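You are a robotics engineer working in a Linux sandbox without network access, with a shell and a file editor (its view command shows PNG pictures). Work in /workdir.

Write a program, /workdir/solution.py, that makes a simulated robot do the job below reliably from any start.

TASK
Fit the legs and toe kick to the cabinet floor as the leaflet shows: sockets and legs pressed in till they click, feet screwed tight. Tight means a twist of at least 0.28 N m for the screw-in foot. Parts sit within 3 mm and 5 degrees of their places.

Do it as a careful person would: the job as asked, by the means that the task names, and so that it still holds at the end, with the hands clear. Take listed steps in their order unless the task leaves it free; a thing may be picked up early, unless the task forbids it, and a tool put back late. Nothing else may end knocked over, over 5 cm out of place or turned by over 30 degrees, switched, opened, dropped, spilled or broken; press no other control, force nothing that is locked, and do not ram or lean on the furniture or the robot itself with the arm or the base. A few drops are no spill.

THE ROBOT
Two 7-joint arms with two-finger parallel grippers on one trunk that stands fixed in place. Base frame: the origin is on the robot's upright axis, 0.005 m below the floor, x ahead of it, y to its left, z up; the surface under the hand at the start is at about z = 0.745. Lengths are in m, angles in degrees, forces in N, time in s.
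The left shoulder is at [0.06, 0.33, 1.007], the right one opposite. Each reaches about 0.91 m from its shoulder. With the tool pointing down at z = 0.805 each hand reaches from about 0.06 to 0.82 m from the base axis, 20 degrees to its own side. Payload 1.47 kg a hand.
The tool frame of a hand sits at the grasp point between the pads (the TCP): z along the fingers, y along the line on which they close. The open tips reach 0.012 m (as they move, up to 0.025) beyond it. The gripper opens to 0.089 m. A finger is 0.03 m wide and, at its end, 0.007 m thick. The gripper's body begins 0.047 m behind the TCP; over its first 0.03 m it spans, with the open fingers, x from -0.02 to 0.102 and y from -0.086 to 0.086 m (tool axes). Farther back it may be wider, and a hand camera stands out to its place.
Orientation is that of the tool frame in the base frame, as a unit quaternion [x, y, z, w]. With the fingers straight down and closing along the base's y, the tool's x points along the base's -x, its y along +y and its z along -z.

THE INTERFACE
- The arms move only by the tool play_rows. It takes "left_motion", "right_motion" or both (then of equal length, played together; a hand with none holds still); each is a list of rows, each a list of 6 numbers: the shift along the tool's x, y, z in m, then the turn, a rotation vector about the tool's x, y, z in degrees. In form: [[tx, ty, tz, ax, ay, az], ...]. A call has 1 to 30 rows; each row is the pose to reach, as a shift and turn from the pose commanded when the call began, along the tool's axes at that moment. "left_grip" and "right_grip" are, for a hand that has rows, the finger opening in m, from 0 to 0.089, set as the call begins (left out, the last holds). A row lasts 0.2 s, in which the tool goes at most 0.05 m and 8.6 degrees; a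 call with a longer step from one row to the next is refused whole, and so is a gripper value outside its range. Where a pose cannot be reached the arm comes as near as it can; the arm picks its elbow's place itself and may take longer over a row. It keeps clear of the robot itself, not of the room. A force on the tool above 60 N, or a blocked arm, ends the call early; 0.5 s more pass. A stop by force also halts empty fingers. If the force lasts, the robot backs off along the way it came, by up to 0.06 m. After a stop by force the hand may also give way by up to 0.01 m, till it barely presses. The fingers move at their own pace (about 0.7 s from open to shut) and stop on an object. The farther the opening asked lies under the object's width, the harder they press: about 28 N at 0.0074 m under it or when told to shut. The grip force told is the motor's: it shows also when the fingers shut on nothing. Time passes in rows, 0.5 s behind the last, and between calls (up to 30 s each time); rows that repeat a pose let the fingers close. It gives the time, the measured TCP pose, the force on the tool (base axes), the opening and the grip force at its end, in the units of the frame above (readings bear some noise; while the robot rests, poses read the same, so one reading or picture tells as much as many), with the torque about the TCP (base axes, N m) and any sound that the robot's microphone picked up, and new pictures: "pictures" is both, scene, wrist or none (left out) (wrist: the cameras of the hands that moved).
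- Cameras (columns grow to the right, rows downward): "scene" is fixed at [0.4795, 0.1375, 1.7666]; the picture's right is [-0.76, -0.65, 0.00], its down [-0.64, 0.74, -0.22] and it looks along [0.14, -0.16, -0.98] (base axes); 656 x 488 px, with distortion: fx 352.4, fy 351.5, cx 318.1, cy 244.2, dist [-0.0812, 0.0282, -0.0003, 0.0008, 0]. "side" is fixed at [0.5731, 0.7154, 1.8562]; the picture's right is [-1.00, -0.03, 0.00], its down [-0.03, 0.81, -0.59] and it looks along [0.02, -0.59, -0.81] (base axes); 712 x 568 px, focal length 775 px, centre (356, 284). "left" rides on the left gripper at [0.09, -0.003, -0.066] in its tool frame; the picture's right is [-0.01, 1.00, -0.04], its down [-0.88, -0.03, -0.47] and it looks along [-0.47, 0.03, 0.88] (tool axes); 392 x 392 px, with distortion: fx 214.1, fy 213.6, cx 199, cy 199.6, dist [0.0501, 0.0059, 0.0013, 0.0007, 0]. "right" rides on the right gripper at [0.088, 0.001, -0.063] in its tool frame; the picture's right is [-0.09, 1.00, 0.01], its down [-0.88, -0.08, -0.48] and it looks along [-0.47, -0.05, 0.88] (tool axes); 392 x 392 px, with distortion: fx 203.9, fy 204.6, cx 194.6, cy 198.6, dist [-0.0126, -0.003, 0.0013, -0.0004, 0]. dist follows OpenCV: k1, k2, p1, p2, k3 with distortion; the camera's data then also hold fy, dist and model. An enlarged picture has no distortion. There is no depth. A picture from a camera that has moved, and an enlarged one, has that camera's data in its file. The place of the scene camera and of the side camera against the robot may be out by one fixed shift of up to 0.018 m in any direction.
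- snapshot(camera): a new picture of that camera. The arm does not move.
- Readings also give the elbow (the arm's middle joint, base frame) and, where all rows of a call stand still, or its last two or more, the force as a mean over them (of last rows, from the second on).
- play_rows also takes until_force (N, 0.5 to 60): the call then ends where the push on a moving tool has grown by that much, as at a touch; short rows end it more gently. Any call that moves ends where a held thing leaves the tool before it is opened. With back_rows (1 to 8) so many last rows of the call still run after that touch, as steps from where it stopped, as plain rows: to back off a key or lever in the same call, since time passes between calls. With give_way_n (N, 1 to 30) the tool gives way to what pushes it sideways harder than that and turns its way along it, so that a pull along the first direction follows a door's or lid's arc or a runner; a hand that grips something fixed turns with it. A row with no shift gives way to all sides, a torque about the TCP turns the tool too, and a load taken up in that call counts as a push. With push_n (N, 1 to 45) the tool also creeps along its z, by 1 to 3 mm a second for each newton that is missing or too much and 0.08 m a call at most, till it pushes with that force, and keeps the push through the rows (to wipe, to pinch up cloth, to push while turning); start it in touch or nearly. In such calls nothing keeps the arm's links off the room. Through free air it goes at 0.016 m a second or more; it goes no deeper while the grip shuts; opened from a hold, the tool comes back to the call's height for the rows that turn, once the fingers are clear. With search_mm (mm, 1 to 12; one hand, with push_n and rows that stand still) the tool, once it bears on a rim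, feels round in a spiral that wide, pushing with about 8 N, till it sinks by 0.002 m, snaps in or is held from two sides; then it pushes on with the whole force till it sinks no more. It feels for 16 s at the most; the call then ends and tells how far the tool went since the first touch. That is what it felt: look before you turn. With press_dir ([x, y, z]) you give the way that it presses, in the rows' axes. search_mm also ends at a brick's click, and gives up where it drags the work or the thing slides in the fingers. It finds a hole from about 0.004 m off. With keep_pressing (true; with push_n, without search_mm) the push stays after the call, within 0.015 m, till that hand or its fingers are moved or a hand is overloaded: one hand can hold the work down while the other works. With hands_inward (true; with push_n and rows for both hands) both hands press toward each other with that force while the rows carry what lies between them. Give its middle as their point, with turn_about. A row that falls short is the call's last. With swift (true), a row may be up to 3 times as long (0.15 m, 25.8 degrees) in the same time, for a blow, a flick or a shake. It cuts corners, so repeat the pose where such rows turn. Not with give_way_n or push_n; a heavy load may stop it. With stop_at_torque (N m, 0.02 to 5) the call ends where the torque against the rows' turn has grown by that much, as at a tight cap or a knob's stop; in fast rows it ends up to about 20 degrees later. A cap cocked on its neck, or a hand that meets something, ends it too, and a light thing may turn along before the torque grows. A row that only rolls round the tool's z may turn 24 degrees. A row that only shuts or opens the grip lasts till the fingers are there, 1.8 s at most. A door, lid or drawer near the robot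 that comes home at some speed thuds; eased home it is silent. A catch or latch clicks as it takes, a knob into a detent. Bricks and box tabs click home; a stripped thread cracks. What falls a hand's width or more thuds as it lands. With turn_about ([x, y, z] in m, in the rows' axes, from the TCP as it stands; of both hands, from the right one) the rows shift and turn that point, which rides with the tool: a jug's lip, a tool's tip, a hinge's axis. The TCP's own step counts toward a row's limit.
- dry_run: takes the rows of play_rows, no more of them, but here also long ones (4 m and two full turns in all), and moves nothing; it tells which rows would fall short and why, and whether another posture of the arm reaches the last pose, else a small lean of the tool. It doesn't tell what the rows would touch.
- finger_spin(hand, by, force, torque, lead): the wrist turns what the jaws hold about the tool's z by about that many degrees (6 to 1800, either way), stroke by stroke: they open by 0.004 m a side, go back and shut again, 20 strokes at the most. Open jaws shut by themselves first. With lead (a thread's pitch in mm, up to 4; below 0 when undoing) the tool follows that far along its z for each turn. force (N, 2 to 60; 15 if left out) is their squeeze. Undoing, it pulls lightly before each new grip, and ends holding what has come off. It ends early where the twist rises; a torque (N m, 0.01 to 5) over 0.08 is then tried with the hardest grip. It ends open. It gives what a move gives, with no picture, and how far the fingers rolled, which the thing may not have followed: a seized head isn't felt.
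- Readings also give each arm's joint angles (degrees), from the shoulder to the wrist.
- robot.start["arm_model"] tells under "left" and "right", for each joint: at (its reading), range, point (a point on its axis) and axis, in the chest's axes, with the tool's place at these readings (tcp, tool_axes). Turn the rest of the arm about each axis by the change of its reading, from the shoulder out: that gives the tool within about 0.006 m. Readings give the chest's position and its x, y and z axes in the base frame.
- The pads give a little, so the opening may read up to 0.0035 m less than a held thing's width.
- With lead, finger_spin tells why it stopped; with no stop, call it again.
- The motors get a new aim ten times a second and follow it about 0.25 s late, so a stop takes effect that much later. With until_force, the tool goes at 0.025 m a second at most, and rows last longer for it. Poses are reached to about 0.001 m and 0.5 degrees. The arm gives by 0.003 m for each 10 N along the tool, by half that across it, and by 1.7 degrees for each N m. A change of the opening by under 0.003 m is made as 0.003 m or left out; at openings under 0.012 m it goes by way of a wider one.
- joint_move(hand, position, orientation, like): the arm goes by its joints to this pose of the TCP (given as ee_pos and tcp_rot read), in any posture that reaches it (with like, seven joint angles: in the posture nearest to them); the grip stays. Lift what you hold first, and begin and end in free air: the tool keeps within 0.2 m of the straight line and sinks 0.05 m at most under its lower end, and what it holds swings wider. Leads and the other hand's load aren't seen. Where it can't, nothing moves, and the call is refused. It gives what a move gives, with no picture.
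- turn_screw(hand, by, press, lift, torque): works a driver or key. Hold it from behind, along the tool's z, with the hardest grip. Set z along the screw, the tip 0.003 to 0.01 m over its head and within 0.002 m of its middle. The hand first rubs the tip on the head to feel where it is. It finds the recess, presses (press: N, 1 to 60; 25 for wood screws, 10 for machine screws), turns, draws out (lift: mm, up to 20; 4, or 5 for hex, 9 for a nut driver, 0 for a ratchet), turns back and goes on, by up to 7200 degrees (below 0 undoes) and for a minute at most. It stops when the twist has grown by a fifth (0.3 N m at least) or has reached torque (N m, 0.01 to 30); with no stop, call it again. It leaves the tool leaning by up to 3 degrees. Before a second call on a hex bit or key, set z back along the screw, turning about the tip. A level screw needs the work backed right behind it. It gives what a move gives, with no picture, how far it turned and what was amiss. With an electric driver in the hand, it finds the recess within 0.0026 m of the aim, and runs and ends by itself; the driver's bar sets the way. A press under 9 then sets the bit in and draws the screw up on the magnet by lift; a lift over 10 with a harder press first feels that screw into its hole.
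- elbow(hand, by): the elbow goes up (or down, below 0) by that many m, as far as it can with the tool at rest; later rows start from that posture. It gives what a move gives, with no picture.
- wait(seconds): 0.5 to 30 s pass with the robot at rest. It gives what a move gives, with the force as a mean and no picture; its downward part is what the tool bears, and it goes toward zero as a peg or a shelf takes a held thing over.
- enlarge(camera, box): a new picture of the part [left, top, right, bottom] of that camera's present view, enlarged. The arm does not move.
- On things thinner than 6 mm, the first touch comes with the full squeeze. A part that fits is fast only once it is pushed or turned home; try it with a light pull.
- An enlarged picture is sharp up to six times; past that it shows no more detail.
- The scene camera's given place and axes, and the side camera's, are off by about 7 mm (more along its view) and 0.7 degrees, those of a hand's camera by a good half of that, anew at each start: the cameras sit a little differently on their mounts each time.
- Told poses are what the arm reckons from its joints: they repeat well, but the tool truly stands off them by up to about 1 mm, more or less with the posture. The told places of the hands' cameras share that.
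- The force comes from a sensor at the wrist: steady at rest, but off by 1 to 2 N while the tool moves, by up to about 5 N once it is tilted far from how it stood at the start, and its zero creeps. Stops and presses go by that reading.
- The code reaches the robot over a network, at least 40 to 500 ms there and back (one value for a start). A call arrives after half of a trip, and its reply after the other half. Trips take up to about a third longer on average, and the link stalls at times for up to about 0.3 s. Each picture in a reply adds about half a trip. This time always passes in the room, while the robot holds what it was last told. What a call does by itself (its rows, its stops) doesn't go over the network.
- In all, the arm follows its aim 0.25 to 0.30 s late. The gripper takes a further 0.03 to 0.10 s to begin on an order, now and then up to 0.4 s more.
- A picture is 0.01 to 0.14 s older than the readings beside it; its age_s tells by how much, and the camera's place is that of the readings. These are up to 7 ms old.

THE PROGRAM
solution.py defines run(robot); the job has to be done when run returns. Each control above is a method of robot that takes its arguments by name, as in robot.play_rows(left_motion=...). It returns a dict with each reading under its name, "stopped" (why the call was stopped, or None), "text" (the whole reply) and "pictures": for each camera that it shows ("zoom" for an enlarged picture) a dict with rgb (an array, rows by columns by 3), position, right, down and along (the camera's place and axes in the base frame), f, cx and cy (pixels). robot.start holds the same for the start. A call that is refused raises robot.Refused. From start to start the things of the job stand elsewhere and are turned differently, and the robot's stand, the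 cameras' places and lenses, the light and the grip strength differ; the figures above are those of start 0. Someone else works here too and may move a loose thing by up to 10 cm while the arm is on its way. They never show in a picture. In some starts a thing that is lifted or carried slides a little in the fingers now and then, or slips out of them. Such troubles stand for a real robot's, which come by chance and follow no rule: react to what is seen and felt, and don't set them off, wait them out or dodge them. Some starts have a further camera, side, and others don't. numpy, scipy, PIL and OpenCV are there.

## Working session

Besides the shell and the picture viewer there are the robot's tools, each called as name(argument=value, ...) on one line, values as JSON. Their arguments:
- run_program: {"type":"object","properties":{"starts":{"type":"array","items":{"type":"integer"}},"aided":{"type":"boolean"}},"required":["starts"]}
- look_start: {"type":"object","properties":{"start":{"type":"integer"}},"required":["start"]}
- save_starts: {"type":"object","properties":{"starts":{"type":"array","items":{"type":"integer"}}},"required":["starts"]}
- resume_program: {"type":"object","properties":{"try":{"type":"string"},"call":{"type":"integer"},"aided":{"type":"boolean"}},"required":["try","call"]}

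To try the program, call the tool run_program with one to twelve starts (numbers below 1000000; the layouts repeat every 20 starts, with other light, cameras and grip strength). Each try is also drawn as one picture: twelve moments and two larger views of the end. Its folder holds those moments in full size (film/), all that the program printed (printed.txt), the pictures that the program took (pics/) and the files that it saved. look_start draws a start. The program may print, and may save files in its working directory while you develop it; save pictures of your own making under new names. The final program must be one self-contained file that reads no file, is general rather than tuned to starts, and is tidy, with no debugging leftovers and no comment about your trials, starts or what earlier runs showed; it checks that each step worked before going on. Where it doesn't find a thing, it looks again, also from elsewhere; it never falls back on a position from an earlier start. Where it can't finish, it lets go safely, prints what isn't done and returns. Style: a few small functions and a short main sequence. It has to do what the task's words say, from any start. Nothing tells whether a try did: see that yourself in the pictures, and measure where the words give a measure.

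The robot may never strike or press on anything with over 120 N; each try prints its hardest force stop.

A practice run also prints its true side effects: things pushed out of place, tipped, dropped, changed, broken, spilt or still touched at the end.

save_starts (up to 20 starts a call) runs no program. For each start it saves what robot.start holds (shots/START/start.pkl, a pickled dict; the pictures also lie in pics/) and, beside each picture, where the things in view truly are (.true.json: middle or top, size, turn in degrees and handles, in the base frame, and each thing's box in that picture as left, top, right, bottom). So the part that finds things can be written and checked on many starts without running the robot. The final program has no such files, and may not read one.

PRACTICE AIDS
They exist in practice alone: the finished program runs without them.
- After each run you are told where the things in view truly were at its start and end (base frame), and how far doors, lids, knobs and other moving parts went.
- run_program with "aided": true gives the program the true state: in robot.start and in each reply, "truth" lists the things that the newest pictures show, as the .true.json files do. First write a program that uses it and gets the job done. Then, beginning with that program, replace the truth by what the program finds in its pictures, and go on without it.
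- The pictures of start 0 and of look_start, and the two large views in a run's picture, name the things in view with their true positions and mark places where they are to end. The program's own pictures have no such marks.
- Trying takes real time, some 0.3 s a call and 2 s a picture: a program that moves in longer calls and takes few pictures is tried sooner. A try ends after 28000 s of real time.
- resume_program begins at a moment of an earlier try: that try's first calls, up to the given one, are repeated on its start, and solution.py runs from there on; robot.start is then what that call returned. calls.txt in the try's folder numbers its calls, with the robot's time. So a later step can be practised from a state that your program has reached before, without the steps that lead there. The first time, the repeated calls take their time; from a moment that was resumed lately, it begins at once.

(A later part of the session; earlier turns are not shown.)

```bash
cd /workdir; wc src/*.py; cat src/f_bench.py
```

```text
  188   793  6721 src/a_geometry.py
  131   935  8010 src/b_vision.py
   71   592  4024 src/c_parts.py
  168   921  8702 src/d_arm.py
  163  1035  8783 src/e_find.py
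  205  1403 12138 src/f_bench.py
  360  1886 17215 src/g_job.py
 1286  7565 65593 total


# ---------------------------------------------------------------- what is where, and how to get at it

HOVER = 0.06
Option = namedtuple("Option", "cost arm tool part")


class Bench:
    """What is known of the table: the panel, the parts in their seats, the loose parts and the leaflet."""

    def __init__(self, pose, scale):
        self.panel, self.scale = model("panel", scale, pose), scale
        self.seated = {}  # (kind, seat number): how far that part still is above home
        self.fast = set()
        self.loose, self.leaflet, self.free = [], np.zeros(GRID.shape[:2]), []
        self.failed = []  # tool poses at which something went wrong

    @property
    def table(self):
        return self.panel.pose[2, 3] - PANEL_THICKNESS * self.scale

    @property
    def boards(self):
        return self.table + BOARD_THICKNESS * self.scale

    @property
    def fitted(self):
        return [self.home(*place, gap) for place, gap in self.seated.items()]

    def home(self, kind, seat, gap=0.0):
        spot = SEATS[:2].mean(axis=0) if kind == "toe kick" else SEATS[seat]
        return model(kind, self.scale, self.panel.pose @ shift(*(spot + KINDS[kind].home * UP) * self.scale + gap * UP))

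    def unfinished(self):
        places = [(kind, seat) for kind in KINDS for seat in range(1 if kind == "toe kick" else len(SEATS))]
        return [place for place in places if place not in self.fast]

    def free_seats(self, kind):
        return [seat for other, seat in self.unfinished() if other == kind and (kind, seat) not in self.seated]

    def ground(self, spot):
        return self.panel.pose[2, 3] if self.panel.covers(spot) else self.table

    def opening(self, kind):
        return KINDS[kind].width * self.scale + 0.013

    def track_panel(self, views, others=(), elsewhere=()):
        """Fit the panel and what is on it to the views, from where it was and from other poses."""
        matches = [fit(views, [thing.at(pose @ inverse(self.panel.pose) @ thing.pose) for thing in (self.panel, *self.fitted)],
                       np.array([0.002, 0.002, 0, 0, 0, 0.7]) * (1 + len(wide)), others=others,
                       above=pose[2, 3] - 0.001, reaches=(*wide, 0.005, 0.003, 0.002, 0.001))
                   for pose in (self.panel.pose, *elsewhere) for wide in ((), (0.015, 0.009))]
        panel, share = max(matches, key=itemgetter(1))
        if share < 0.35:
            raise Setback("the panel is not where it was")
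        self.panel = panel

    def survey(self, views):
        """Find the panel, the leaflet, the bare table and the loose parts."""
        self.seated, self.loose = dict.fromkeys(self.fast, 0), []
        white = find_white(views, self.panel, range(-30, 31, 2), within=0.12)
        self.track_panel(best_views(views, self.panel.middle), elsewhere=[white.pose])
        wide = sheets(views, self.panel)
        behind = wide & (GRID[..., 0] > self.panel.middle[0] + 0.1)
        self.leaflet = behind * np.minimum(0.02 + 0.8 * CELL * np.cumsum(behind, axis=0), 0.15)
        bare = ndimage.gaussian_filter(from_above(views, "table", self.table), 2) > 0.35
        self.free = GRID[ndimage.distance_transform_edt(bare) * CELL > 0.06]
        if self.missing("toe kick"):
            self.take_in([find_toe_kick(views, self.scale, self.boards)])
        self.find_small_parts(views, cv2.dilate(np.uint8(wide), disc(0.01)))
        self.search_seats(views)

    def missing(self, kind):
        return len(self.free_seats(kind)) > sum(part.kind == kind for part in self.loose)

    def take_in(self, matches, known=()):
        """Count the best matches among the loose parts, as long as such parts are missing."""
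        for part, share in sorted(matches, key=itemgetter(1), reverse=True):
            taken = any(thing.covers(part.middle, 0.008) for thing in known) or any(
                other.distance(part.middle[None]) < 0.008 for other in self.loose)
            if share > 0.33 and self.missing(part.kind) and not taken:
                self.loose.append(squared_up(part))

    def find_small_parts(self, views, barred):
        known, matches = self.fitted + self.loose, []
        for spot in blobs(from_above(views, "grey", self.table + 0.031 * self.scale, known), 0.15):
            if not barred[cell_of(spot)] and not any(thing.covers(spot, 0.004) for thing in known):
                matches.append(identify(views, spot, self.scale, self.ground(spot), known))
                if matches[-1][1] < 0.6:
                    matches.append(identify(views, spot, self.scale, self.ground(spot) + 0.02, known))
        self.take_in(matches, known)

    def search_seats(self, views):
        """A part that slipped from the hand, or could not be made fast, may be in a seat or on its rim."""
        kind = self.unfinished()[0][0]
        rules, seats = KINDS[kind], self.free_seats(kind) if self.missing(kind) else []
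        guesses = [self.home(kind, seat, gap) for seat in seats for gap in (rules.lodged - 0.004, 0.002, rules.entry)]
        matches = [fit(best_views(views, guess.middle, 6), [guess], [0.003, 0.003, 0.003, rocking, rocking, 2],
                       others=self.fitted, above=self.boards - 0.005) for guess in guesses for rocking in (0, 2)]
        self.take_in(sorted(matches, key=lambda match: match[1] - 0.005 * match[0].tilt)[-1:])

    def settle(self):
        """Count a loose part as seated if it stands upright in a free seat."""
        for part in list(self.loose):
            for seat in self.free_seats(part.kind):
                offset = (part.pose - self.home(part.kind, seat).pose)[:3, 3]
                if part.tilt < 6 and length(offset[:2]) < 0.003 and abs(offset[2]) < KINDS[part.kind].lodged:
                    self.seated[part.kind, seat] = offset[2]
                    self.loose.remove(part)

    def chart(self, margin, without=None):
        """The height of the highest thing within the margin of each cell."""
        heights = self.table + self.leaflet
        for thing in [self.panel, *self.fitted, *self.loose]:
            for solid in thing.solids if thing is not without else ():
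                corners, footprint = apply(thing.pose, solid.corners), np.zeros(heights.shape)
                cv2.fillConvexPoly(footprint, cv2.convexHull(np.int32(cell_of(corners)[::-1]).T), corners[:, 2].max())
                heights = np.maximum(heights, footprint)
        return cv2.dilate(heights, disc(margin))

    def clearance(self, chart, arm, joints, points):
        """For each row of joint angles, how high the wrist and these points of the tool stay above all things."""
        tools, wrists, _ = arm.forward(joints)
        body = np.hstack([points @ tools[:, :3, :3].transpose(0, 2, 1) + tools[:, None, :3, 3],
                          wrists[:, None] + rod(0.06, (-0.055, 0)).points])
        heights = chart[cell_of(body)]
        bulky = np.r_[points[:, 2] < -0.045, np.ones(body.shape[1] - len(points), bool)]
        heights[:, bulky] = np.maximum(heights[:, bulky], self.boards) + 0.005
        return (body[..., 2] - heights).min(axis=1)

    def costs(self, arm, tools, opening, without=None):
        """How awkward each tool pose is; infinite where it is out of reach or the hand would hit something."""
        tools = np.array(tools)
        joints, reached = arm.solve(tools)
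        above, reached_above = arm.solve(shift(z=HOVER) @ tools, joints)
        tight, roomy = (self.clearance(self.chart(margin, without), arm, joints, hand(np.eye(4), opening).points) > 0
                        for margin in (0.003, 0.012))
        slack = np.minimum(joints - arm.limits[0], arm.limits[1] - joints)
        costs = np.degrees(np.arccos(np.clip(-tools[:, 2, 2], -1, 1))) ** 2 / 40 + 40 * ~roomy
        costs += np.maximum(20 - slack, 0).sum(axis=1) + np.abs(above - joints).max(axis=1) / 2
        costs += sum(150 * (length((tools - tool)[:, :3, 3]) < 0.015) * (length((tools - tool)[:, :3, 0]) < 0.4)
                     for tool in self.failed)
        return np.where(reached & reached_above & tight, costs + np.abs(joints[:, 6]) / 20, np.inf)

    def tool_for(self, part, grasp):
        """The tool pose for a grasp, moved up if the fingertips would touch the ground."""
        tool = part.pose @ grasp
        tips = hand(tool, self.opening(part.kind))
        missing = max(self.ground(part.middle), part.bottom) + 0.004 - replace(tips, solids=tips.solids[:8]).bottom
        return raised(tool, max(missing, 0))

    def options(self, arms, part, without):
        """The best way to hold the part at its pose, for each arm and grasp that can."""
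        ways, best = [], {}
        for (number, (grasp, cost)), spin in product(enumerate(grasps(part.kind, self.scale)), KINDS[part.kind].spins):
            exact = part.pose @ turn(z=spin) @ grasp
            if angle(exact[:3, 2], -UP) < 66:
                tool = self.tool_for(part, turn(z=spin) @ grasp)
                if tool[2, 3] - exact[2, 3] < 0.0145:
                    ways.append((number, cost + 150 * abs(tool[2, 1]), tool))
        for arm in arms if ways else ():
            costs = self.costs(arm, [tool for *_, tool in ways], self.opening(part.kind), without)
            for (number, extra, tool), cost in zip(ways, costs + 30 * length(part.middle - arm.shoulder) + 8 * arm.parked):
                if cost + extra < best.get((arm, number), [np.inf])[0]:
                    best[arm, number] = Option(cost + extra, arm, tool, part)
        return best

    def stops(self, part):
        """Poses in which the part can be put down to take it anew, on the bare table or on the panel."""
        spots = [self.free[length(self.free - wish).argmin()]
                 for wish in (part.middle[:2], (0.55, -0.35), (0.55, 0.35)) if len(self.free)]
        spots += [*apply(self.panel.pose, np.outer([-0.02, 0.08, -0.075], [0, self.scale, 0]))[:, :2]]
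        chart = self.chart(0.006, part)
        for spot, tilt in product(spots, STOPS[part.kind]):
            for heading in range(0, 360, 30 if max(tilt) % 180 or part.kind == "socket" else 360):
                placed = resting(part.at(self.panel.pose @ turn(z=heading) @ turn(*tilt)), spot, self.ground(spot))
                if placed.tilt < part.tilt + 15 and chart[cell_of(placed.points)].max() < placed.bottom + 0.001:
                    yield placed

    def route(self, arms, part):
        """The cost and the first (pick, place) of the best way to a free seat, and the seat if it gets there."""
        def moves(picks, places):
            return [(pick.cost + place.cost + 100 * length(pick.part.middle - place.part.middle), pick, place)
                    for key, pick in picks.items() if (place := places.get(key))]

        picks = self.options(arms, part, part)
        seats = {seat: self.options(arms, self.home(part.kind, seat), part) for seat in self.free_seats(part.kind)}
        routes = [(*move, seat) for seat, places in seats.items() for move in moves(picks, places)]
        for stop in self.stops(part) if picks and not routes else ():
            holds = self.options(arms, stop, part)
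            # With no way on from there either, it is progress to have the part more upright, or off the panel.
            onward = min((cost for places in seats.values() for cost, *_ in moves(holds, places)),
                         default=2000 + 20 * stop.tilt + 300 * self.panel.covers(stop.middle))
            routes += [(cost + onward, *move, None) for cost, *move in moves(picks, holds)]
        return min(routes, key=itemgetter(0), default=None)

    def next_move(self, arms, kind):
        """What lies on the panel goes first. Of the legs, the awkward ones go while there is most room."""
        parts = [part for part in self.loose if part.kind == kind]
        for group in [part for part in parts if self.panel.covers(part.middle)], parts:
            routes = list(filter(None, (self.route(arms, part) for part in group)))
            if routes:
                return (max if kind == "leg" else min)(routes, key=itemgetter(0))[1:]
        raise Setback(f"no {kind} found that can be brought to a free seat")
```

```bash
cd /workdir; cat src/g_job.py
```

```text
# ---------------------------------------------------------------- the steps

TABLE_HEIGHT = 0.745  # roughly; the panel's holes tell it exactly
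PITCH = 0.004
TIGHT, HARD_STOP = 0.36, 0.55  # N m: the twist asked for plus the sensor's error, and one that shows the thread's end
ROUNDS, MOVES = 12, 50  # how often to look round anew, and the moves in one round, at most


class Fitter:
    def __init__(self, robot):
        self.arms = [Arm(robot, side) for side in ("right", "left")]
        self.bench, self.surveys = Bench(shift(0.45, 0, TABLE_HEIGHT + PANEL_THICKNESS), 1), 0

    @property
    def out(self):
        return [arm for arm in self.arms if not arm.parked]

    def travel(self, arm, pose):
        """With the other arm out of the way, rise as far as needed, swing over and come down to the pose."""
        for other in self.out:
            if other is not arm:
                self.park(other)
        arm.parked = False
        self.move_over(arm, pose)

    def park(self, arm):
        self.move_over(arm, shift(*arm.shoulder + [0.24, 0.23 * arm.outward, 0.05]) @ turn(z=45 * arm.outward) @ turn(x=180))
        arm.parked = True

    def move_over(self, arm, pose):
        chart = self.bench.chart(0.015)
        points = np.vstack([thing.points for thing in (hand(np.eye(4), arm.opening), arm.load) if thing])
        for level in self.bench.table + np.arange(0.06, 0.36, 0.02):
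            start, end = (shift(z=max(level - tool[2, 3], 0)) @ tool for tool in (arm.pose, pose))
            path = np.linspace(arm.solve([start], arm["joint angles"])[0][0], arm.solve([end])[0][0], 40)
            if self.bench.clearance(chart, arm, path, points).min() > 0.015:
                break
        if level > arm.pose[2, 3] + 0.002:
            arm.glide(arm.forward(path)[0][0])
        # Only short swings are sure to follow the path that was checked.
        for index in np.linspace(0, len(path) - 1, int(np.ptp(path[:, :6], axis=0).max() / 55) + 2, dtype=int):
            if index or np.abs(path[0] - arm["joint angles"]).max() > 12:
                arm.swing(path[index])
        if level > pose[2, 3]:
            arm.glide(pose)

    def look_at(self, arm, target, *stance):
        """The view of the target from that stance, in a list that is empty if the arm cannot get there."""
        try:
            self.travel(arm, arm.aim(target, *stance))
        except arm.robot.Refused:
            return []
        return [arm.look()]

    def look_around(self, arm):
        """Views of this arm's side of the table, from other places each time."""
        stances = (0.2, 0.08, 0, 28), (0.2, 0.33, 0, 28), (0.05, 0.4, 70, 10), (-0.05, 0.27, -100, 10), (0, 0, -55, 30)
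        middle = self.bench.panel.middle + turn(z=137 * self.surveys)[:3, 0] * 0.02 * min(self.surveys, 3)
        return [view for x, y, roll, lean in stances
                for view in self.look_at(arm, middle + [x, y * arm.outward, 0], 0.35, roll * arm.outward, lean)]

    def calibrate_cameras(self):
        """Find the bare panel and calibrate both hand cameras on it. Returns the views taken."""
        level = self.bench.panel.pose[2, 3]
        tries = (find_panel(view, level) for x, y in product((0.45, 0.6, 0.3), (0, 0.15, -0.15))
                 for view in self.look_at(self.arms[y > 0], np.array([x, y, level]), 0.4))
        guess = next(filter(None, tries), None)
        if not guess:
            raise Setback("the panel is not to be seen")
        self.bench, sessions = Bench(*guess), []
        for arm in self.arms:
            sessions.append(self.look_around(arm))
            for distance, roll, lean in (0.27, -120, 0), (0.24, -30, 35), (0.24, 55, 35), (0.27, 120, 0):
                sessions[-1] += self.look_at(arm, guess[0][:3, 3], distance, roll * arm.outward, lean)
        pose, scale, corrections = calibrate(sessions, *guess)
        for arm, views, arm.correction in zip(self.arms, sessions, corrections):
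            for view in views:
                view.pose = view.pose @ arm.correction
        self.bench = Bench(pose, scale)
        return sum(sessions, [])

    def survey(self):
        views = sum(map(self.look_around, self.arms), []) if self.surveys else self.calibrate_cameras()
        self.surveys += 1
        self.bench.survey(views)
        for part in self.bench.loose:
            if part.kind == "leg":
                self.find_open_end(part)
        self.bench.settle()

    def find_open_end(self, leg):
        """Look at one end of a leg, and turn its model round if that is the other end."""
        arm = min(self.arms, key=lambda arm: length(leg.middle - arm.shoulder))
        tools = np.array([about(leg.middle, leg.pose[:3, 1] * tilt) @ arm.aim(leg.middle, 0.25, roll)
                          for tilt in (-40, 0, 40) for roll in range(-150, 151, 30)
                          if abs(turn(*leg.pose[:3, 1] * tilt)[:3, 2] @ leg.pose[:3, 2]) > 0.55])
        sight = np.linspace(leg.middle + 0.02 * UP, (tools @ arm.mount)[:, :3, 3] - 0.08 * UP, 30)
        hidden = (self.bench.chart(0.018, leg)[cell_of(sight)] > sight[..., 2]).any(axis=0)
        costs = np.minimum(self.bench.costs(arm, tools, arm.opening), 1e3) + 500 * hidden
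        self.travel(arm, tools[np.argmin(costs + length(tools[:, :3] @ [0, 0, -0.25, 1] - arm.shoulder))])
        view = arm.look(leg.middle)
        seen = fit([view], [replace(leg, solids=leg.solids[:1])], [0.004, 0.004, 0, 0, 0, 4], above=nest_level(leg))[0]
        if shows_bore(view, seen) != ((view.eye - leg.middle) @ leg.pose[:3, 2] > 0):
            leg.pose = reversed_leg(leg).pose

    def pick(self, arm, tool, part):
        bench, rules = self.bench, KINDS[part.kind]
        arm.grip(bench.opening(part.kind))
        self.travel(arm, shift(z=HOVER) @ tool)
        rocking = 2 * (8 < part.tilt % 90 < 82)
        seen, share = fit([arm.look()], [part], [0.005, 0.005, 0.0002, rocking, rocking, 4], above=nest_level(part),
                          others=[other for other in bench.loose + bench.fitted if other is not part],
                          reaches=(0.009, 0.006, 0.004, 0.002))
        if share < 0.4:
            raise Setback(f"the {part.kind} is not where it was")
        tool = bench.tool_for(seen, inverse(part.pose) @ tool)
        arm.glide(raised(tool, 0.04))
        for _ in range(7):
            gap = arm.lower(tool, 6, 0.004)
            print("   down", 0, round(gap * 1e3, 1))
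            if gap < rules.spare:
                break
            # A finger that lands on something beside the part moves off it, and nudges the part along.
            tool = tool @ shift(y=-0.0045 * arm.touching_side())
            arm.rise(0.005)
            arm.glide(raised(tool, gap + 0.002), 0.002, until_force=6)
        else:
            raise Setback(f"the fingers do not get down to the {part.kind}")
        if gap > 0.0015:
            arm.rise(0.001)
        arm.grip(0)
        arm.load = between_fingers(seen.at(inverse(arm.pose) @ seen.pose))
        self.check_grip(arm)
        bench.loose.remove(part)
        arm.rise(0.03)
        self.check_grip(arm)

    def check_grip(self, arm, kind=None):
        kind = kind or arm.load.kind
        if abs(arm.opening - KINDS[kind].width * self.bench.scale) > 0.006:
            raise Setback(f"the {kind} is not properly in the hand")

    def track_load(self, arm, view):
        across = arm.pose[:3, 1]
        held, share = fit([view], [arm.held], [0.002, 0.001, 0, 0.1, 0.2, 5], np.c_[np.cross(across, UP), across, UP],
                          reaches=(0.005, 0.004, 0.003, 0.002, 0.002, 0.001), either=True)
        if share < 0.3:
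            raise Setback(f"the {held.kind} has twisted in the hand")
        arm.held = held

    def gauge(self, arm, tool, seat):
        """Touch the load down beside its seat, to feel how far it has slid in the fingers."""
        bench, kind = self.bench, arm.load.kind

        def over_rim(height):
            return tool_to_put(arm.load, bench.home(kind, seat, KINDS[kind].entry * bench.scale + height), tool) @ shift(y=0.008)

        self.travel(arm, over_rim(0.04))
        bench.track_panel([arm.look()], [arm.held])
        arm.glide(over_rim(0.035))
        slid = arm.lower(over_rim(-0.008), 4) - 0.008
        self.check_grip(arm)
        print("   gauge", round(slid * 1e3, 1), arm["ft_force"])
        if slid < -0.007:
            raise Setback("the seat is not where it was")
        if slid > 0.0015 and arm.load.kind == "foot":
            raise Setback("the foot has slid in the fingers and may be askew")
        arm.held = arm.held.at(shift(z=-slid) @ arm.held.pose)

    def insert(self, arm, tool, seat):
        """Line the held part up by eye and lower it into its seat; if it lands on the rim, try beside."""
        bench, kind = self.bench, arm.load.kind
        entry = KINDS[kind].entry * bench.scale
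        for x, y in (0, 0), (1, 0), (-1, 0), (0, 0), (0, 1), (0, -1), (2, 0), (-2, 0):
            if x == y == 0:
                self.gauge(arm, tool, seat)
            arm.glide(shift(z=entry + 0.015) @ tool_to_put(arm.load, bench.home(kind, seat), tool), 0.01)
            view = arm.look()
            self.track_load(arm, view)
            bench.track_panel([view], others=[arm.held])
            goal = tool_to_put(arm.load, bench.home(kind, seat), tool)
            goal[:3, 3] += 0.001 * (x * np.cross(UP, goal[:3, 1]) + y * goal[:3, 1])
            arm.glide(shift(z=entry + 0.006) @ goal, 0.01)
            arm.glide(shift(z=entry + 0.003) @ goal)
            gap = arm.lower(goal, 11)
            self.check_grip(arm)
            print("   gap", kind, seat, ((arm.pose - goal)[:3, 3] * 1e3).round(1))
            if gap < KINDS[kind].lodged * bench.scale:
                bench.seated[kind, seat] = gap
                return self.release(arm)
        raise Setback(f"the {kind} does not go into its seat")

    def put_down(self, arm, tool, part):
        goal = tool_to_put(arm.load, part, tool)
        self.travel(arm, shift(z=0.04) @ goal)
        arm.lower(shift(z=-0.003) @ goal, 4, 0.003)
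        self.check_grip(arm)
        self.bench.loose.append(part)
        self.release(arm)
        arm.glide(raised(arm.pose, 0.045))

    def release(self, arm):
        arm.grip(self.bench.opening(arm.load.kind))
        arm.load = None

    def reach_over(self, part, tip_height, opening, headings):
        """Bring a hand straight over a seated part, with the tips at this height on it. Returns the arm."""
        bench = self.bench

        def tool(heading):
            return part.pose @ shift(z=tip_height + fingertip(max(opening - 0.013, 0))) @ turn(z=heading) @ turn(x=180)

        tools = [tool(heading) for heading in headings]
        choices = [(cost + length(as_row(inverse(arm.pose) @ pose) * [300, 300, 300, 0.5, 0.5, 0.5]), arm, pose)
                   for arm in self.arms for pose, cost in zip(tools, bench.costs(arm, shift(z=0.03) @ tools, opening))]
        _, arm, pose = min(choices, key=itemgetter(0))
        row = as_row(inverse(arm.pose) @ pose)
        if opening and length(row[:2]) < 0.005 and length(row[3:]) < 10:
            arm.glide(pose)
            return arm
        for other in self.out:
            other.rise(0.045)
        arm.grip(opening)
        self.travel(arm, shift(z=0.04) @ pose)
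        before = bench.panel.pose
        bench.track_panel([arm.look()])
        pose = bench.panel.pose @ inverse(before) @ pose
        arm.glide(shift(z=0.025 if opening else 0.006) @ pose)
        if arm.lower(pose, 4, 0.003) > 0.005:
            raise Setback(f"the {part.kind} stands too high in its seat")
        return arm

    def press_home(self, part):
        """Push until the part clicks: a socket held by its cup, a leg under the closed fingertips."""
        scale = self.bench.scale
        if part.kind == "socket":
            arm = self.reach_over(part, 0.009 * scale, self.bench.opening("socket"), (0, 180))
            arm.grip(0)
        else:
            arm = self.reach_over(part, 0.078 * scale, 0, ROUND)
        for force in (44, 53):
            arm.press(force)
            if any(other.clicked for other in self.arms):
                break
        if part.kind == "socket":
            arm.grip(self.bench.opening("socket"))
        arm.rise(0.04)
        if not any(other.clicked for other in self.arms):
            raise Setback(f"the {part.kind} did not click")

    def screw_tight(self, seat):
        """Run the foot down its thread, then tighten it while pressing, so that the panel does not turn along."""
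        bench, place, opening = self.bench, ("foot", seat), self.bench.opening("foot")
        arm = self.reach_over(bench.home(*place, bench.seated[place]), 0.024 * bench.scale, opening, ROUND)
        degree = np.array([0, 0, PITCH * bench.scale / 360, 0, 0, 1])
        for _ in range(6):
            arm.regrip(opening, -160 - arm.roll)
            self.check_grip(arm, "foot")
            stopped = arm.play(np.outer(np.arange(1, 31) * 10.5, degree), stop_at_torque=0.12)
            bench.seated[place] = max(bench.seated[place] - (arm.roll + 160) * degree[2], 0)
            print("   stroke", round(arm.roll), round(bench.seated[place] * 1e3, 1), arm["moment"][2], arm.opening)
            if stopped:
                break
        if arm.roll > 90:
            arm.regrip(opening, -90)
        arm.play(np.zeros((4, 6)), push_n=24, keep_pressing=True)
        twists = np.zeros(1)
        while len(twists) < 22 and twists[-1] < HARD_STOP and np.sum(twists > TIGHT) < 6:
            arm.play(np.outer([1.5, 2.5, 2.5], degree), push_n=24, keep_pressing=True)
            twists = np.r_[twists, arm["moment"][2]]
            print("   tighten", twists[-1], arm["ft_force"])
        arm.play(np.zeros((3, 6)), push_n=1)
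        arm.grip(opening)
        arm.rise(0.04)
        if twists.max() <= TIGHT or bench.seated[place] > 0.003:
            raise Setback("the foot is not screwed down tight")

    def move_next(self, kind):
        """Bring a part into a free seat, or to where it can be taken better."""
        bench = self.bench
        pick, place, seat = bench.next_move(self.arms, kind)
        for arm in self.arms:
            arm.clicked = False
        try:
            self.pick(pick.arm, pick.tool, pick.part)
            if seat is None:
                self.put_down(place.arm, place.tool, place.part)
            else:
                self.insert(place.arm, place.tool, seat)
        except (Setback, pick.arm.robot.Refused):
            if pick.part in bench.loose:
                bench.failed.append(pick.tool)
            elif pick.arm.holds:
                bench.failed.append(place.tool)
                self.put_down(pick.arm, pick.tool, pick.part)
            raise
        if seat is None and kind != "leg":
            self.survey()

    def fit_all(self):
        bench = self.bench
        for _ in range(MOVES):
            for kind, seat in bench.seated.keys() - bench.fast:
                if kind == "foot":
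                    self.screw_tight(seat)
                elif kind != "toe kick":
                    self.press_home(bench.home(kind, seat))
                bench.seated[kind, seat] = 0
                bench.fast.add((kind, seat))
            if bench.unfinished():
                self.move_next(bench.unfinished()[0][0])

    def let_go(self):
        """Lower whatever a hand still holds until it bears, release it and withdraw."""
        for arm in self.out:
            if arm.holds:
                arm.lower(shift(z=self.bench.table - arm.held.bottom) @ arm.pose, 4, 0.005)
            arm.load = None
            arm.grip(min(arm.opening + 0.013, OPEN))
            arm.rise(HOVER)
            arm.grip(OPEN)

    def stand_clear(self):
        for arm in self.out:
            self.park(arm)


def between_fingers(part):
    """A part's pose in the tool frame once the pads have centred it and turned it flat between them."""
    axis = part.pose[:3, 1 if part.kind == "toe kick" else 2]
    wanted = axis * ([0, 1, 0] if part.kind == "toe kick" else [1, 0, 1])
    twist = np.degrees(np.cross(axis, wanted / length(wanted)))
    return part.at(shift(y=-part.middle[1]) @ about(part.middle, twist) @ part.pose)


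def tool_to_put(load, part, like):
    """The tool pose that puts the load at the part's pose; of equal ones, that which is turned most like `like`."""
    spins = KINDS[part.kind].spins
    tools = [part.pose @ turn(z=spin) @ inverse(load.pose) for spin in (spins if len(spins) <= 2 else range(360))]
    return max(tools, key=lambda tool: np.sum(tool[:3, :3] * like[:3, :3]))


def attempt(*steps):
    try:
        for step in steps:
            step()
    except Exception as trouble:  # whatever it was, a hand may have to let go and look again
        print("Setback:", trouble)


def run(robot):
    fitter = Fitter(robot)
    for _ in range(ROUNDS):
        if fitter.bench.unfinished():
            attempt(fitter.let_go, fitter.survey, fitter.fit_all)
    attempt(fitter.let_go, fitter.stand_clear)
    left = [f"{kind} {seat + 1}" for kind, seat in fitter.bench.unfinished()]
    print("Not done: " + ", ".join(left) if left else "All parts are fitted.")
```

```bash
cd /workdir; cat src/a_geometry.py src/b_vision.py src/c_parts.py
```

```text
"""Fit the sockets, legs, toe kick and feet to the cabinet floor, in the leaflet's order.

The hand cameras are calibrated on the panel's holes. Parts are found by fitting the outlines of
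simple solid models to the pictures, and every move is planned against the same models.
Poses are 4x4 matrices in the base frame, lengths in m, angles in degrees.
"""
from collections import namedtuple
from copy import copy
from dataclasses import dataclass, replace
from functools import cached_property, lru_cache, partial
from itertools import permutations, product
from operator import itemgetter

import cv2
import numpy as np
from scipy import ndimage
from scipy.optimize import least_squares
from scipy.spatial.transform import Rotation

UP = np.array([0.0, 0.0, 1.0])
OPEN = 0.089


class Setback(Exception):
    """A step went wrong, so the robot has to look again and plan anew."""


# ---------------------------------------------------------------- poses and shapes

def frame(position=(0, 0, 0), axes=np.eye(3)):
    pose = np.zeros(axes.shape[:-2] + (4, 4))
    pose[..., :3, :3], pose[..., :3, 3], pose[..., 3, 3] = axes, position, 1
    return pose


def shift(x=0.0, y=0.0, z=0.0):
    return frame((x, y, z))


def turn(x=0.0, y=0.0, z=0.0):
    return frame(axes=cv2.Rodrigues(np.radians([x, y, z]))[0])


def about(point, rotation):
    return shift(*point) @ turn(*rotation) @ shift(*-point)


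def inverse(pose):
    return frame(-pose[:3, 3] @ pose[:3, :3], pose[:3, :3].T)


def apply(pose, points):
    return points @ pose[:3, :3].T + pose[:3, 3]


def as_row(pose):
    return np.r_[pose[:3, 3], Rotation.from_matrix(pose[:3, :3]).as_rotvec(degrees=True)]


def from_row(row):
    return shift(*row[:3]) @ turn(*row[3:])


def length(vectors):
    return np.linalg.norm(vectors, axis=-1)


def angle(a, b):
    return np.degrees(np.arccos(np.clip(a @ b, -1, 1)))


class Solid:
    """An upright prism with rounded corners. `bevel` (inward, upward) narrows its lower end.

    One without height is a dark mark on an upper face.
    """

    def __init__(self, half, heights, corner=0.0, at=(0, 0), bevel=(0, 0), white=False):
        self.middle = np.r_[at, np.mean(heights)]
        self.half = np.r_[half, (heights[1] - heights[0]) / 2]
        self.corner, self.white, self.mark = corner, white, heights[0] == heights[1]
        around = np.radians(np.arange(5, 360, 10) if corner else np.arange(45, 360, 90))
        spokes = np.c_[np.cos(around), np.sin(around)]
        rings = {(heights[0], bevel[0]), (heights[0] + bevel[1], 0), (heights[1], 0)}
        self.corners = np.vstack([
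            np.c_[at + np.sign(spokes) * (self.half[:2] - corner) + spokes * (corner - inset), np.full(len(around), z)]
            for z, inset in sorted(rings)])

    def scaled(self, factor):
        other = copy(self)
        other.middle, other.half = self.middle * factor, self.half * factor
        other.corner, other.corners = self.corner * factor, self.corners * factor
        return other

    @cached_property
    def points(self):
        """The corners, and a coarse grid that fills the solid."""
        ticks = [np.linspace(-half, half, int(half / 0.01) + 2) for half in self.half]
        grid = self.middle + np.array(list(product(*ticks)))
        return np.vstack([grid[self.distance(grid) < 1e-6], self.corners[::3]])

    def distance(self, points):
        over = np.abs(points - self.middle) - self.half + [self.corner, self.corner, 0]
        aside = length(np.maximum(over[:, :2], 0)) - self.corner
        return np.hypot(np.maximum(aside, 0), np.maximum(over[:, 2], 0))

    def cone(self, eye, top_only):
        """The corners on the outline seen from `eye`, and the outward normals of the sight planes between them."""
        rays = (self.corners[-4:] if top_only else self.corners) - eye
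        ahead = np.clip(eye, self.middle - self.half, self.middle + self.half) - eye + 1e-9
        across = np.linalg.svd(ahead[None])[2][1:]
        flat = rays @ across.T / (rays @ ahead / length(ahead))[:, None]
        rim = rays[cv2.convexHull(np.float32(flat), returnPoints=False)[:, 0]]
        normals = np.cross(rim, np.roll(rim, -1, axis=0))
        normals *= (-np.sign(normals @ rays.mean(axis=0)) / (length(normals) + 1e-15))[:, None]
        return rim + eye, normals


def rod(radius, heights, **details):
    return Solid((radius, radius), heights, radius, **details)


@dataclass(eq=False)
class Thing:
    kind: str
    solids: list
    pose: np.ndarray

    def at(self, pose):
        return replace(self, pose=pose)

    @property
    def points(self):
        return apply(self.pose, np.vstack([solid.points for solid in self.solids]))

    @property
    def middle(self):
        return apply(self.pose, self.solids[0].middle)

    @property
    def bottom(self):
        return self.points[:, 2].min()

    @property
    def tilt(self):
        return angle(self.pose[:3, 2], UP)

    def distance(self, points):
        local = apply(inverse(self.pose), points)
        return np.min([solid.distance(local) for solid in self.solids], axis=0)

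    def covers(self, spot, margin=1e-6):
        """Whether the spot is within the margin of the thing, seen from above."""
        return self.distance(np.r_[spot[:2], self.middle[2]] + np.outer(np.arange(-20, 21) * 0.003, UP)).min() < margin

    def cones(self, eye, white_tops=False):
        local = apply(inverse(self.pose), eye)
        for solid in self.solids:
            rim, normals = solid.cone(local, white_tops and solid.white)
            yield apply(self.pose, rim), normals @ self.pose[:3, :3].T, solid


def fingertip(opening):
    """How far the fingertips reach beyond the TCP."""
    return np.sqrt(0.055 ** 2 - (opening / 2 - 0.007) ** 2) - 0.029


@lru_cache(maxsize=None)
def hand_solids(opening):
    """Fingers, knuckles, body, wrist and camera in the tool frame."""
    tip, pad = fingertip(opening), opening / 2
    steps = ((0.004, 0.014, 0.0), (0.0065, 0.036, 0.014), (0.013, 0.06, 0.036), (0.021, 0.11, 0.055))
    fingers = [Solid((0.016, half), (tip - back, tip - front), at=(0, side * (pad + half)))
               for side in (-1, 1) for half, back, front in steps]
    return fingers + [Solid((0.02, 0.04), (-0.1, -0.047)), Solid((0.038, 0.06), (-0.16, -0.08), 0.02),
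                      rod(0.06, (-0.3, -0.15)), Solid((0.026, 0.024), (-0.11, -0.05), at=(0.097, 0))]


def raised(tool, height):
    """The tool pose moved up by that height, but not along the line on which the fingers close."""
    upward = tool[2, :3] * [1, 0, 1]
    return tool @ shift(*upward * height / (upward @ upward))


def hand(pose, opening):
    return Thing("hand", hand_solids(round(opening, 3)), pose)


# ---------------------------------------------------------------- pictures

EDGE_BIAS = 0.03  # slack, in pixels, for blur that moves all edges in or out alike


class View:
    """An undistorted picture. Wood is warm (red over blue) even in shadow; the parts are neutral."""

    def __init__(self, picture, correction=np.eye(4), fingers=None):
        self.focal = np.array([picture["f"], picture.get("fy", picture["f"])])
        self.centre = np.array([picture["cx"], picture["cy"]]) - 0.5
        lens = np.r_[np.c_[np.diag(self.focal), self.centre], [[0, 0, 1]]]
        self.size = np.array(picture["rgb"].shape[1::-1])
        source = cv2.initUndistortRectifyMap(lens, np.array(picture.get("dist", [0.0] * 5)), None, lens,
                                             self.size.tolist(), cv2.CV_32FC1)
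        rgb = cv2.remap(np.float32(picture["rgb"]), *source, cv2.INTER_LINEAR, borderMode=cv2.BORDER_REPLICATE)
        self.rgb = cv2.GaussianBlur(rgb, (0, 0), 0.7)
        self.warmth = np.log((self.rgb[..., 0] + 8) / (self.rgb[..., 2] + 8))
        self.light = np.log(self.rgb.mean(axis=2) + 12)
        self.neutral = np.clip((np.percentile(self.warmth, 5) + 0.3 - self.warmth) / 0.15, 0, 1)
        self.grey = self.neutral * np.clip((np.percentile(self.light, 90) - 0.15 - self.light) / 0.35, 0, 1)
        self.white = self.neutral - self.grey
        self.table = (1 - self.neutral) * (self.light > np.percentile(self.light[self.neutral <= self.neutral.min()], 70) - 0.2)
        axes = Rotation.from_matrix(np.c_[picture["right"], picture["down"], picture["along"]]).as_matrix()
        self.pose = frame(picture["position"], axes) @ correction
        self.fingers = [normals for _, normals, _ in fingers.cones(self.eye)] if fingers else []

    @property
    def eye(self):
        return self.pose[:3, 3]

    def project(self, points, pose=None):
        local = apply(inverse(self.pose if pose is None else pose), points)
        return local[..., :2] / np.maximum(local[..., 2:], 1e-3) * self.focal + self.centre

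    def on_level(self, pixels, z):
        rays = np.c_[(pixels - self.centre) / self.focal, np.ones(len(pixels))] @ self.pose[:3, :3].T
        return self.eye + rays * (z - self.eye[2]) / rays[:, 2:]

    def read(self, layer, pixels):
        pixels = np.float32(pixels)
        return cv2.remap(layer, pixels[..., 0], pixels[..., 1], cv2.INTER_LINEAR, borderMode=cv2.BORDER_REPLICATE)

    def blinds(self, things=()):
        """The sight planes round the fingers and round other things that may hide something."""
        return self.fingers + [normals for thing in things for _, normals, _ in thing.cones(self.eye)]

    def shows(self, points, blinds):
        pixels, rays = self.project(points), points - self.eye
        shown = ((pixels > 6) & (pixels < self.size - 7)).all(axis=-1)
        rays = rays / length(rays)[..., None]
        for normals in blinds:
            shown[shown] = (rays[shown] @ normals.T).max(axis=-1) > 0.008
        return shown


def outline(view, things, blinds, above=0.0):
    """Points on the visible outline of the things, their outward directions in the picture, and which are white."""
    cones = [(*cone, thing) for thing in things for cone in thing.cones(view.eye, white_tops=True)
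             if not cone[2].mark or (view.eye - cone[0][0]) @ thing.pose[:3, 2] > 0.3 * length(view.eye - cone[0][0])]
    points, outward, owner = [], [], []
    for index, (rim, normals, solid, _) in enumerate(cones):
        loop = np.vstack([rim, rim[:1]])
        run = np.r_[0, np.cumsum(length(np.diff(loop, axis=0)))]
        ticks = np.arange(0.001, run[-1], 0.004 if solid.white else 0.002)
        points.append(np.transpose([np.interp(ticks, run, column) for column in loop.T]))
        outward.append(normals[np.searchsorted(run, ticks) - 1] @ view.pose[:3, :2])
        owner.append(np.full(len(ticks), index))
    points, outward, owner = map(np.concatenate, (points, outward, owner))
    keep = view.shows(points, blinds) & (points[:, 2] > above)
    for index, (_, normals, solid, thing) in enumerate(cones):
        if not (solid.white or solid.mark):
            spared = np.array([cone[2].mark and cone[3] is thing for cone in cones])[owner] | (owner == index)
            keep &= spared | (((points - view.eye) @ normals.T).max(axis=1) > 2e-4)
    white = np.array([cone[2].white for cone in cones])[owner]
    return points[keep], outward[keep] / length(outward[keep])[:, None], white[keep]


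def edge_offsets(view, pixels, outward, white, reach, either):
    """How many pixels outward of each outline point the nearest fitting edge lies; NaN where there is none."""
    steps = np.arange(-np.ceil(reach) - 4, np.ceil(reach) + 4.1, 0.5)
    lines = pixels[:, None] + steps[:, None] * outward[:, None]
    warmth, light, rgb = (view.read(layer, lines) for layer in (view.warmth, view.light, view.rgb))
    warmer = np.maximum(warmth[:, 8:] - warmth[:, :-8], 0) / 0.3
    contrast = (light[:, 8:] - light[:, :-8]) * np.where(white, -1, 1)[:, None] / 0.7
    contrast = np.maximum(contrast, -contrast * either)
    strength = np.hypot(warmer, contrast)[:, 4:-4]
    best = np.argmax(np.tanh(strength) * (1 - 0.5 * (steps[8:-8] / steps[8]) ** 2), axis=1)
    rows, near = np.arange(len(pixels))[:, None], best[:, None] + 8 + np.arange(-6, 7)
    jump = rgb[rows, near[:, -1:]] - rgb[rows, near[:, :1]]
    slope = ((rgb[rows, near + 1] - rgb[rows, near - 1]) * jump).sum(axis=2)
    slope = np.maximum(slope - 0.5 * slope.max(axis=1, keepdims=True), 1e-9)
    offsets = (slope * steps[near]).sum(axis=1) / slope.sum(axis=1)
    return np.where(strength[rows[:, 0], best] > 0.35, offsets, np.nan)


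def fit(views, things, slack, axes=np.eye(3), others=(), above=0.0, reaches=(0.006, 0.004, 0.002, 0.001), either=False):
    """Move the things together until their outlines lie on the views' edges.

    `slack` is how far they may be expected to be off along and about the `axes`.
    With `either`, a dark thing's background may be darker still.
    Returns the first thing at its fitted pose, and the share of the outline that was found.
    """
    pivot, slack = frame(things[0].middle, axes), np.array(slack, float)
    blinds = [view.blinds(others) for view in views]
    amounts, move, share = np.zeros(7), np.eye(4), 0.0
    for reach in reaches:
        slopes, misses, spans = [], [], []
        for view, blind in zip(views, blinds):
            points, outward, white = outline(view, [thing.at(move @ thing.pose) for thing in things], blind, above)
            if len(points) < 8:
                continue
            pixels, arms = view.project(points), points - apply(move, pivot[:3, 3])
            span = np.clip(reach * view.focal[0] / np.median(length(points - view.eye)), 2, 40)
            motions = [*axes.T, *(np.radians(np.cross(axis, arms)) for axis in axes.T)]
            rates = [((view.project(points + 1e-3 * scale * motion) - pixels) * outward).sum(axis=1) * 1e3
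                     for scale, motion in zip(slack, motions)]
            slopes.append(np.c_[np.transpose(rates), np.full(len(points), EDGE_BIAS)])
            misses.append(edge_offsets(view, pixels, outward, white, span, either) - EDGE_BIAS * amounts[6])
            spans.append(np.full(len(points), span))
        if not slopes:
            return things[0], 0.0
        slopes, misses, spans = map(np.concatenate, (slopes, misses, spans))
        misses, step = np.nan_to_num(misses, nan=1e3), np.zeros(7)
        for narrowing in (1.5, 1.0, 0.7, 0.7):
            weighted = slopes.T * np.maximum(1 - ((misses - slopes @ step) / (narrowing * spans)) ** 2, 0) ** 2
            step = np.linalg.solve(weighted @ slopes + np.eye(7), weighted @ misses - amounts)
        amounts += step
        move = pivot @ from_row(amounts[:6] * slack) @ inverse(pivot)
        share = np.exp(-((misses - slopes @ step) / (0.6 * spans)) ** 2).sum() / (len(spans) + 6 * len(views))
    return things[0].at(move @ things[0].pose), share


# ---------------------------------------------------------------- the parts at their nominal size

PANEL_THICKNESS, BOARD_THICKNESS = 0.018, 0.022
SEATS = np.array([[x, y, 0] for y in (0.04, -0.08) for x in (-0.088, 0.088)])
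HOLES = np.vstack([SEATS + [x, 0, 0] for x in (-0.027, 0.027)])
SHAPES = {
    "panel": [Solid((0.1333, 0.125), (-PANEL_THICKNESS, 0), white=True),
              *(rod(0.0045, (0, 0), at=hole[:2]) for hole in HOLES)],
    "socket": [rod(0.022, (0, 0.026)), Solid((0.036, 0.025), (0, 0.004), 0.012),
               *(rod(0.004, (-0.01, 0), at=(x, 0)) for x in (-0.027, 0.027))],
    "leg": [rod(0.017, (0, 0.078), bevel=(0.002, 0.004)), rod(0.0115, (0.078, 0.078))],
    "toe kick": [Solid((0.1515, 0.008), (0, 0.084), at=(0, 0.0405), white=True),
                 *(rod(0.022, (0.044, 0.06), at=(x, 0)) for x in (-0.088, 0.088))],
    "foot": [rod(0.0265, (0.023, 0.038)), rod(0.017, (0.016, 0.023)), rod(0.011, (0, 0.016))],
}

# home: its height in its seat; entry: how far above home it meets the seat's rim; lodged: below this it is inside;
# width, reach: where the fingers take it; spare: by how much they may fall short of that;
# leans: how far the hand may lean against its axis; spins: the turns about its axis after which it looks the same.
Kind = namedtuple("Kind", "home entry lodged width reach spare leans spins")
LEANS, ROUND = (0, 15, -15, 30, -30, 45, -45), range(0, 360, 15)
KINDS = {
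    "socket": Kind(0, 0.01, 0.006, 0.045, 0.008, 0.008, (*LEANS, -65, -122, 180), (0, 180)),
    "leg": Kind(0.004, 0.022, 0.01, 0.034, 0.042, 0.0055, (*LEANS, -38, -55, -75, -90, -116, 105, 120, 142, 180), ROUND),
    "toe kick": Kind(0, 0.038, 0.004, 0.016, 0.06, 0.005, (0, 15, 30, 45), (0,)),
    "foot": Kind(0.066, 0.016, 0.0147, 0.0535, 0.022, 0.005, (*LEANS, -65, -90, -122, 180), ROUND),
}

# The ways to lie loose: kind, tilt about its x and y, headings to try, and by how much it must fit better to be believed.
RESTS = [("socket", (0, 0), range(0, 180, 30), 0), ("socket", (25, 0), range(0, 360, 30), 0.03),
         ("socket", (97, 0), range(0, 360, 30), 0.06), ("socket", (0, 122), range(0, 360, 30), 0.06),
         ("socket", (180, 0), range(0, 180, 30), 0.06),
         ("leg", (0, 0), [0], 0), ("leg", (0, 90), range(0, 180, 30), 0), ("leg", (0, 180), [0], 0.03),
         ("foot", (0, 0), [0], 0), ("foot", (0, 54), range(0, 360, 45), 0.06),
         ("foot", (0, 90), range(0, 360, 45), 0.06), ("foot", (0, 180), [0], 0.08)]

# The tilts in which a part may be put down to take it anew.
STOPS = {"socket": [(0, 0), (25, 0), (0, 45), (0, 102), (0, 180)], "leg": [(0, 0), (0, 90), (0, 180)], "toe kick": [],
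         "foot": [(0, 0), (0, 54), (0, 102), (0, 180)]}


def model(kind, scale, pose=np.eye(4)):
    return Thing(kind, [solid.scaled(scale) for solid in SHAPES[kind]], pose)


def grasps(kind, scale):
    """The tool poses, in a part's frame, in which it can be held, each with its cost."""
    rules = KINDS[kind]
    spots = [(np.eye(4), 0)] + [(turn(z=90), 60)] * (kind == "socket")
    if kind == "toe kick":
        spots = [(shift(x, SHAPES[kind][0].middle[1] * scale) @ turn(z=heading), 600 * abs(x))
                 for x in (0, -0.03, 0.03) for heading in (0, 180)]
    for (spot, cost), lean in product(spots, rules.leans):
        tool = turn(x=180) @ turn(y=lean)
        height = rules.reach * scale + np.abs(tool[2, :3]) @ [0.016, 0, 0.01] * (kind == "leg" or abs(lean) < 70)
        if abs(lean) > 70 and kind == "socket" and cost:
            continue
        yield spot @ shift(z=height) @ tool @ shift(z=0.01 - fingertip(rules.width * scale)), cost + abs(lean) / 2


def squared_up(part):
    """The same part; if it is round, spun about its axis so that its y axis is level."""
    if len(KINDS[part.kind].spins) <= 2:
        return part
    return part.at(part.pose @ turn(z=np.degrees(np.arctan2(part.pose[2, 1], part.pose[2, 0]))))


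def reversed_leg(leg):
    return squared_up(leg.at(about(leg.middle, 180 * leg.pose[:3, 1]) @ leg.pose))
```

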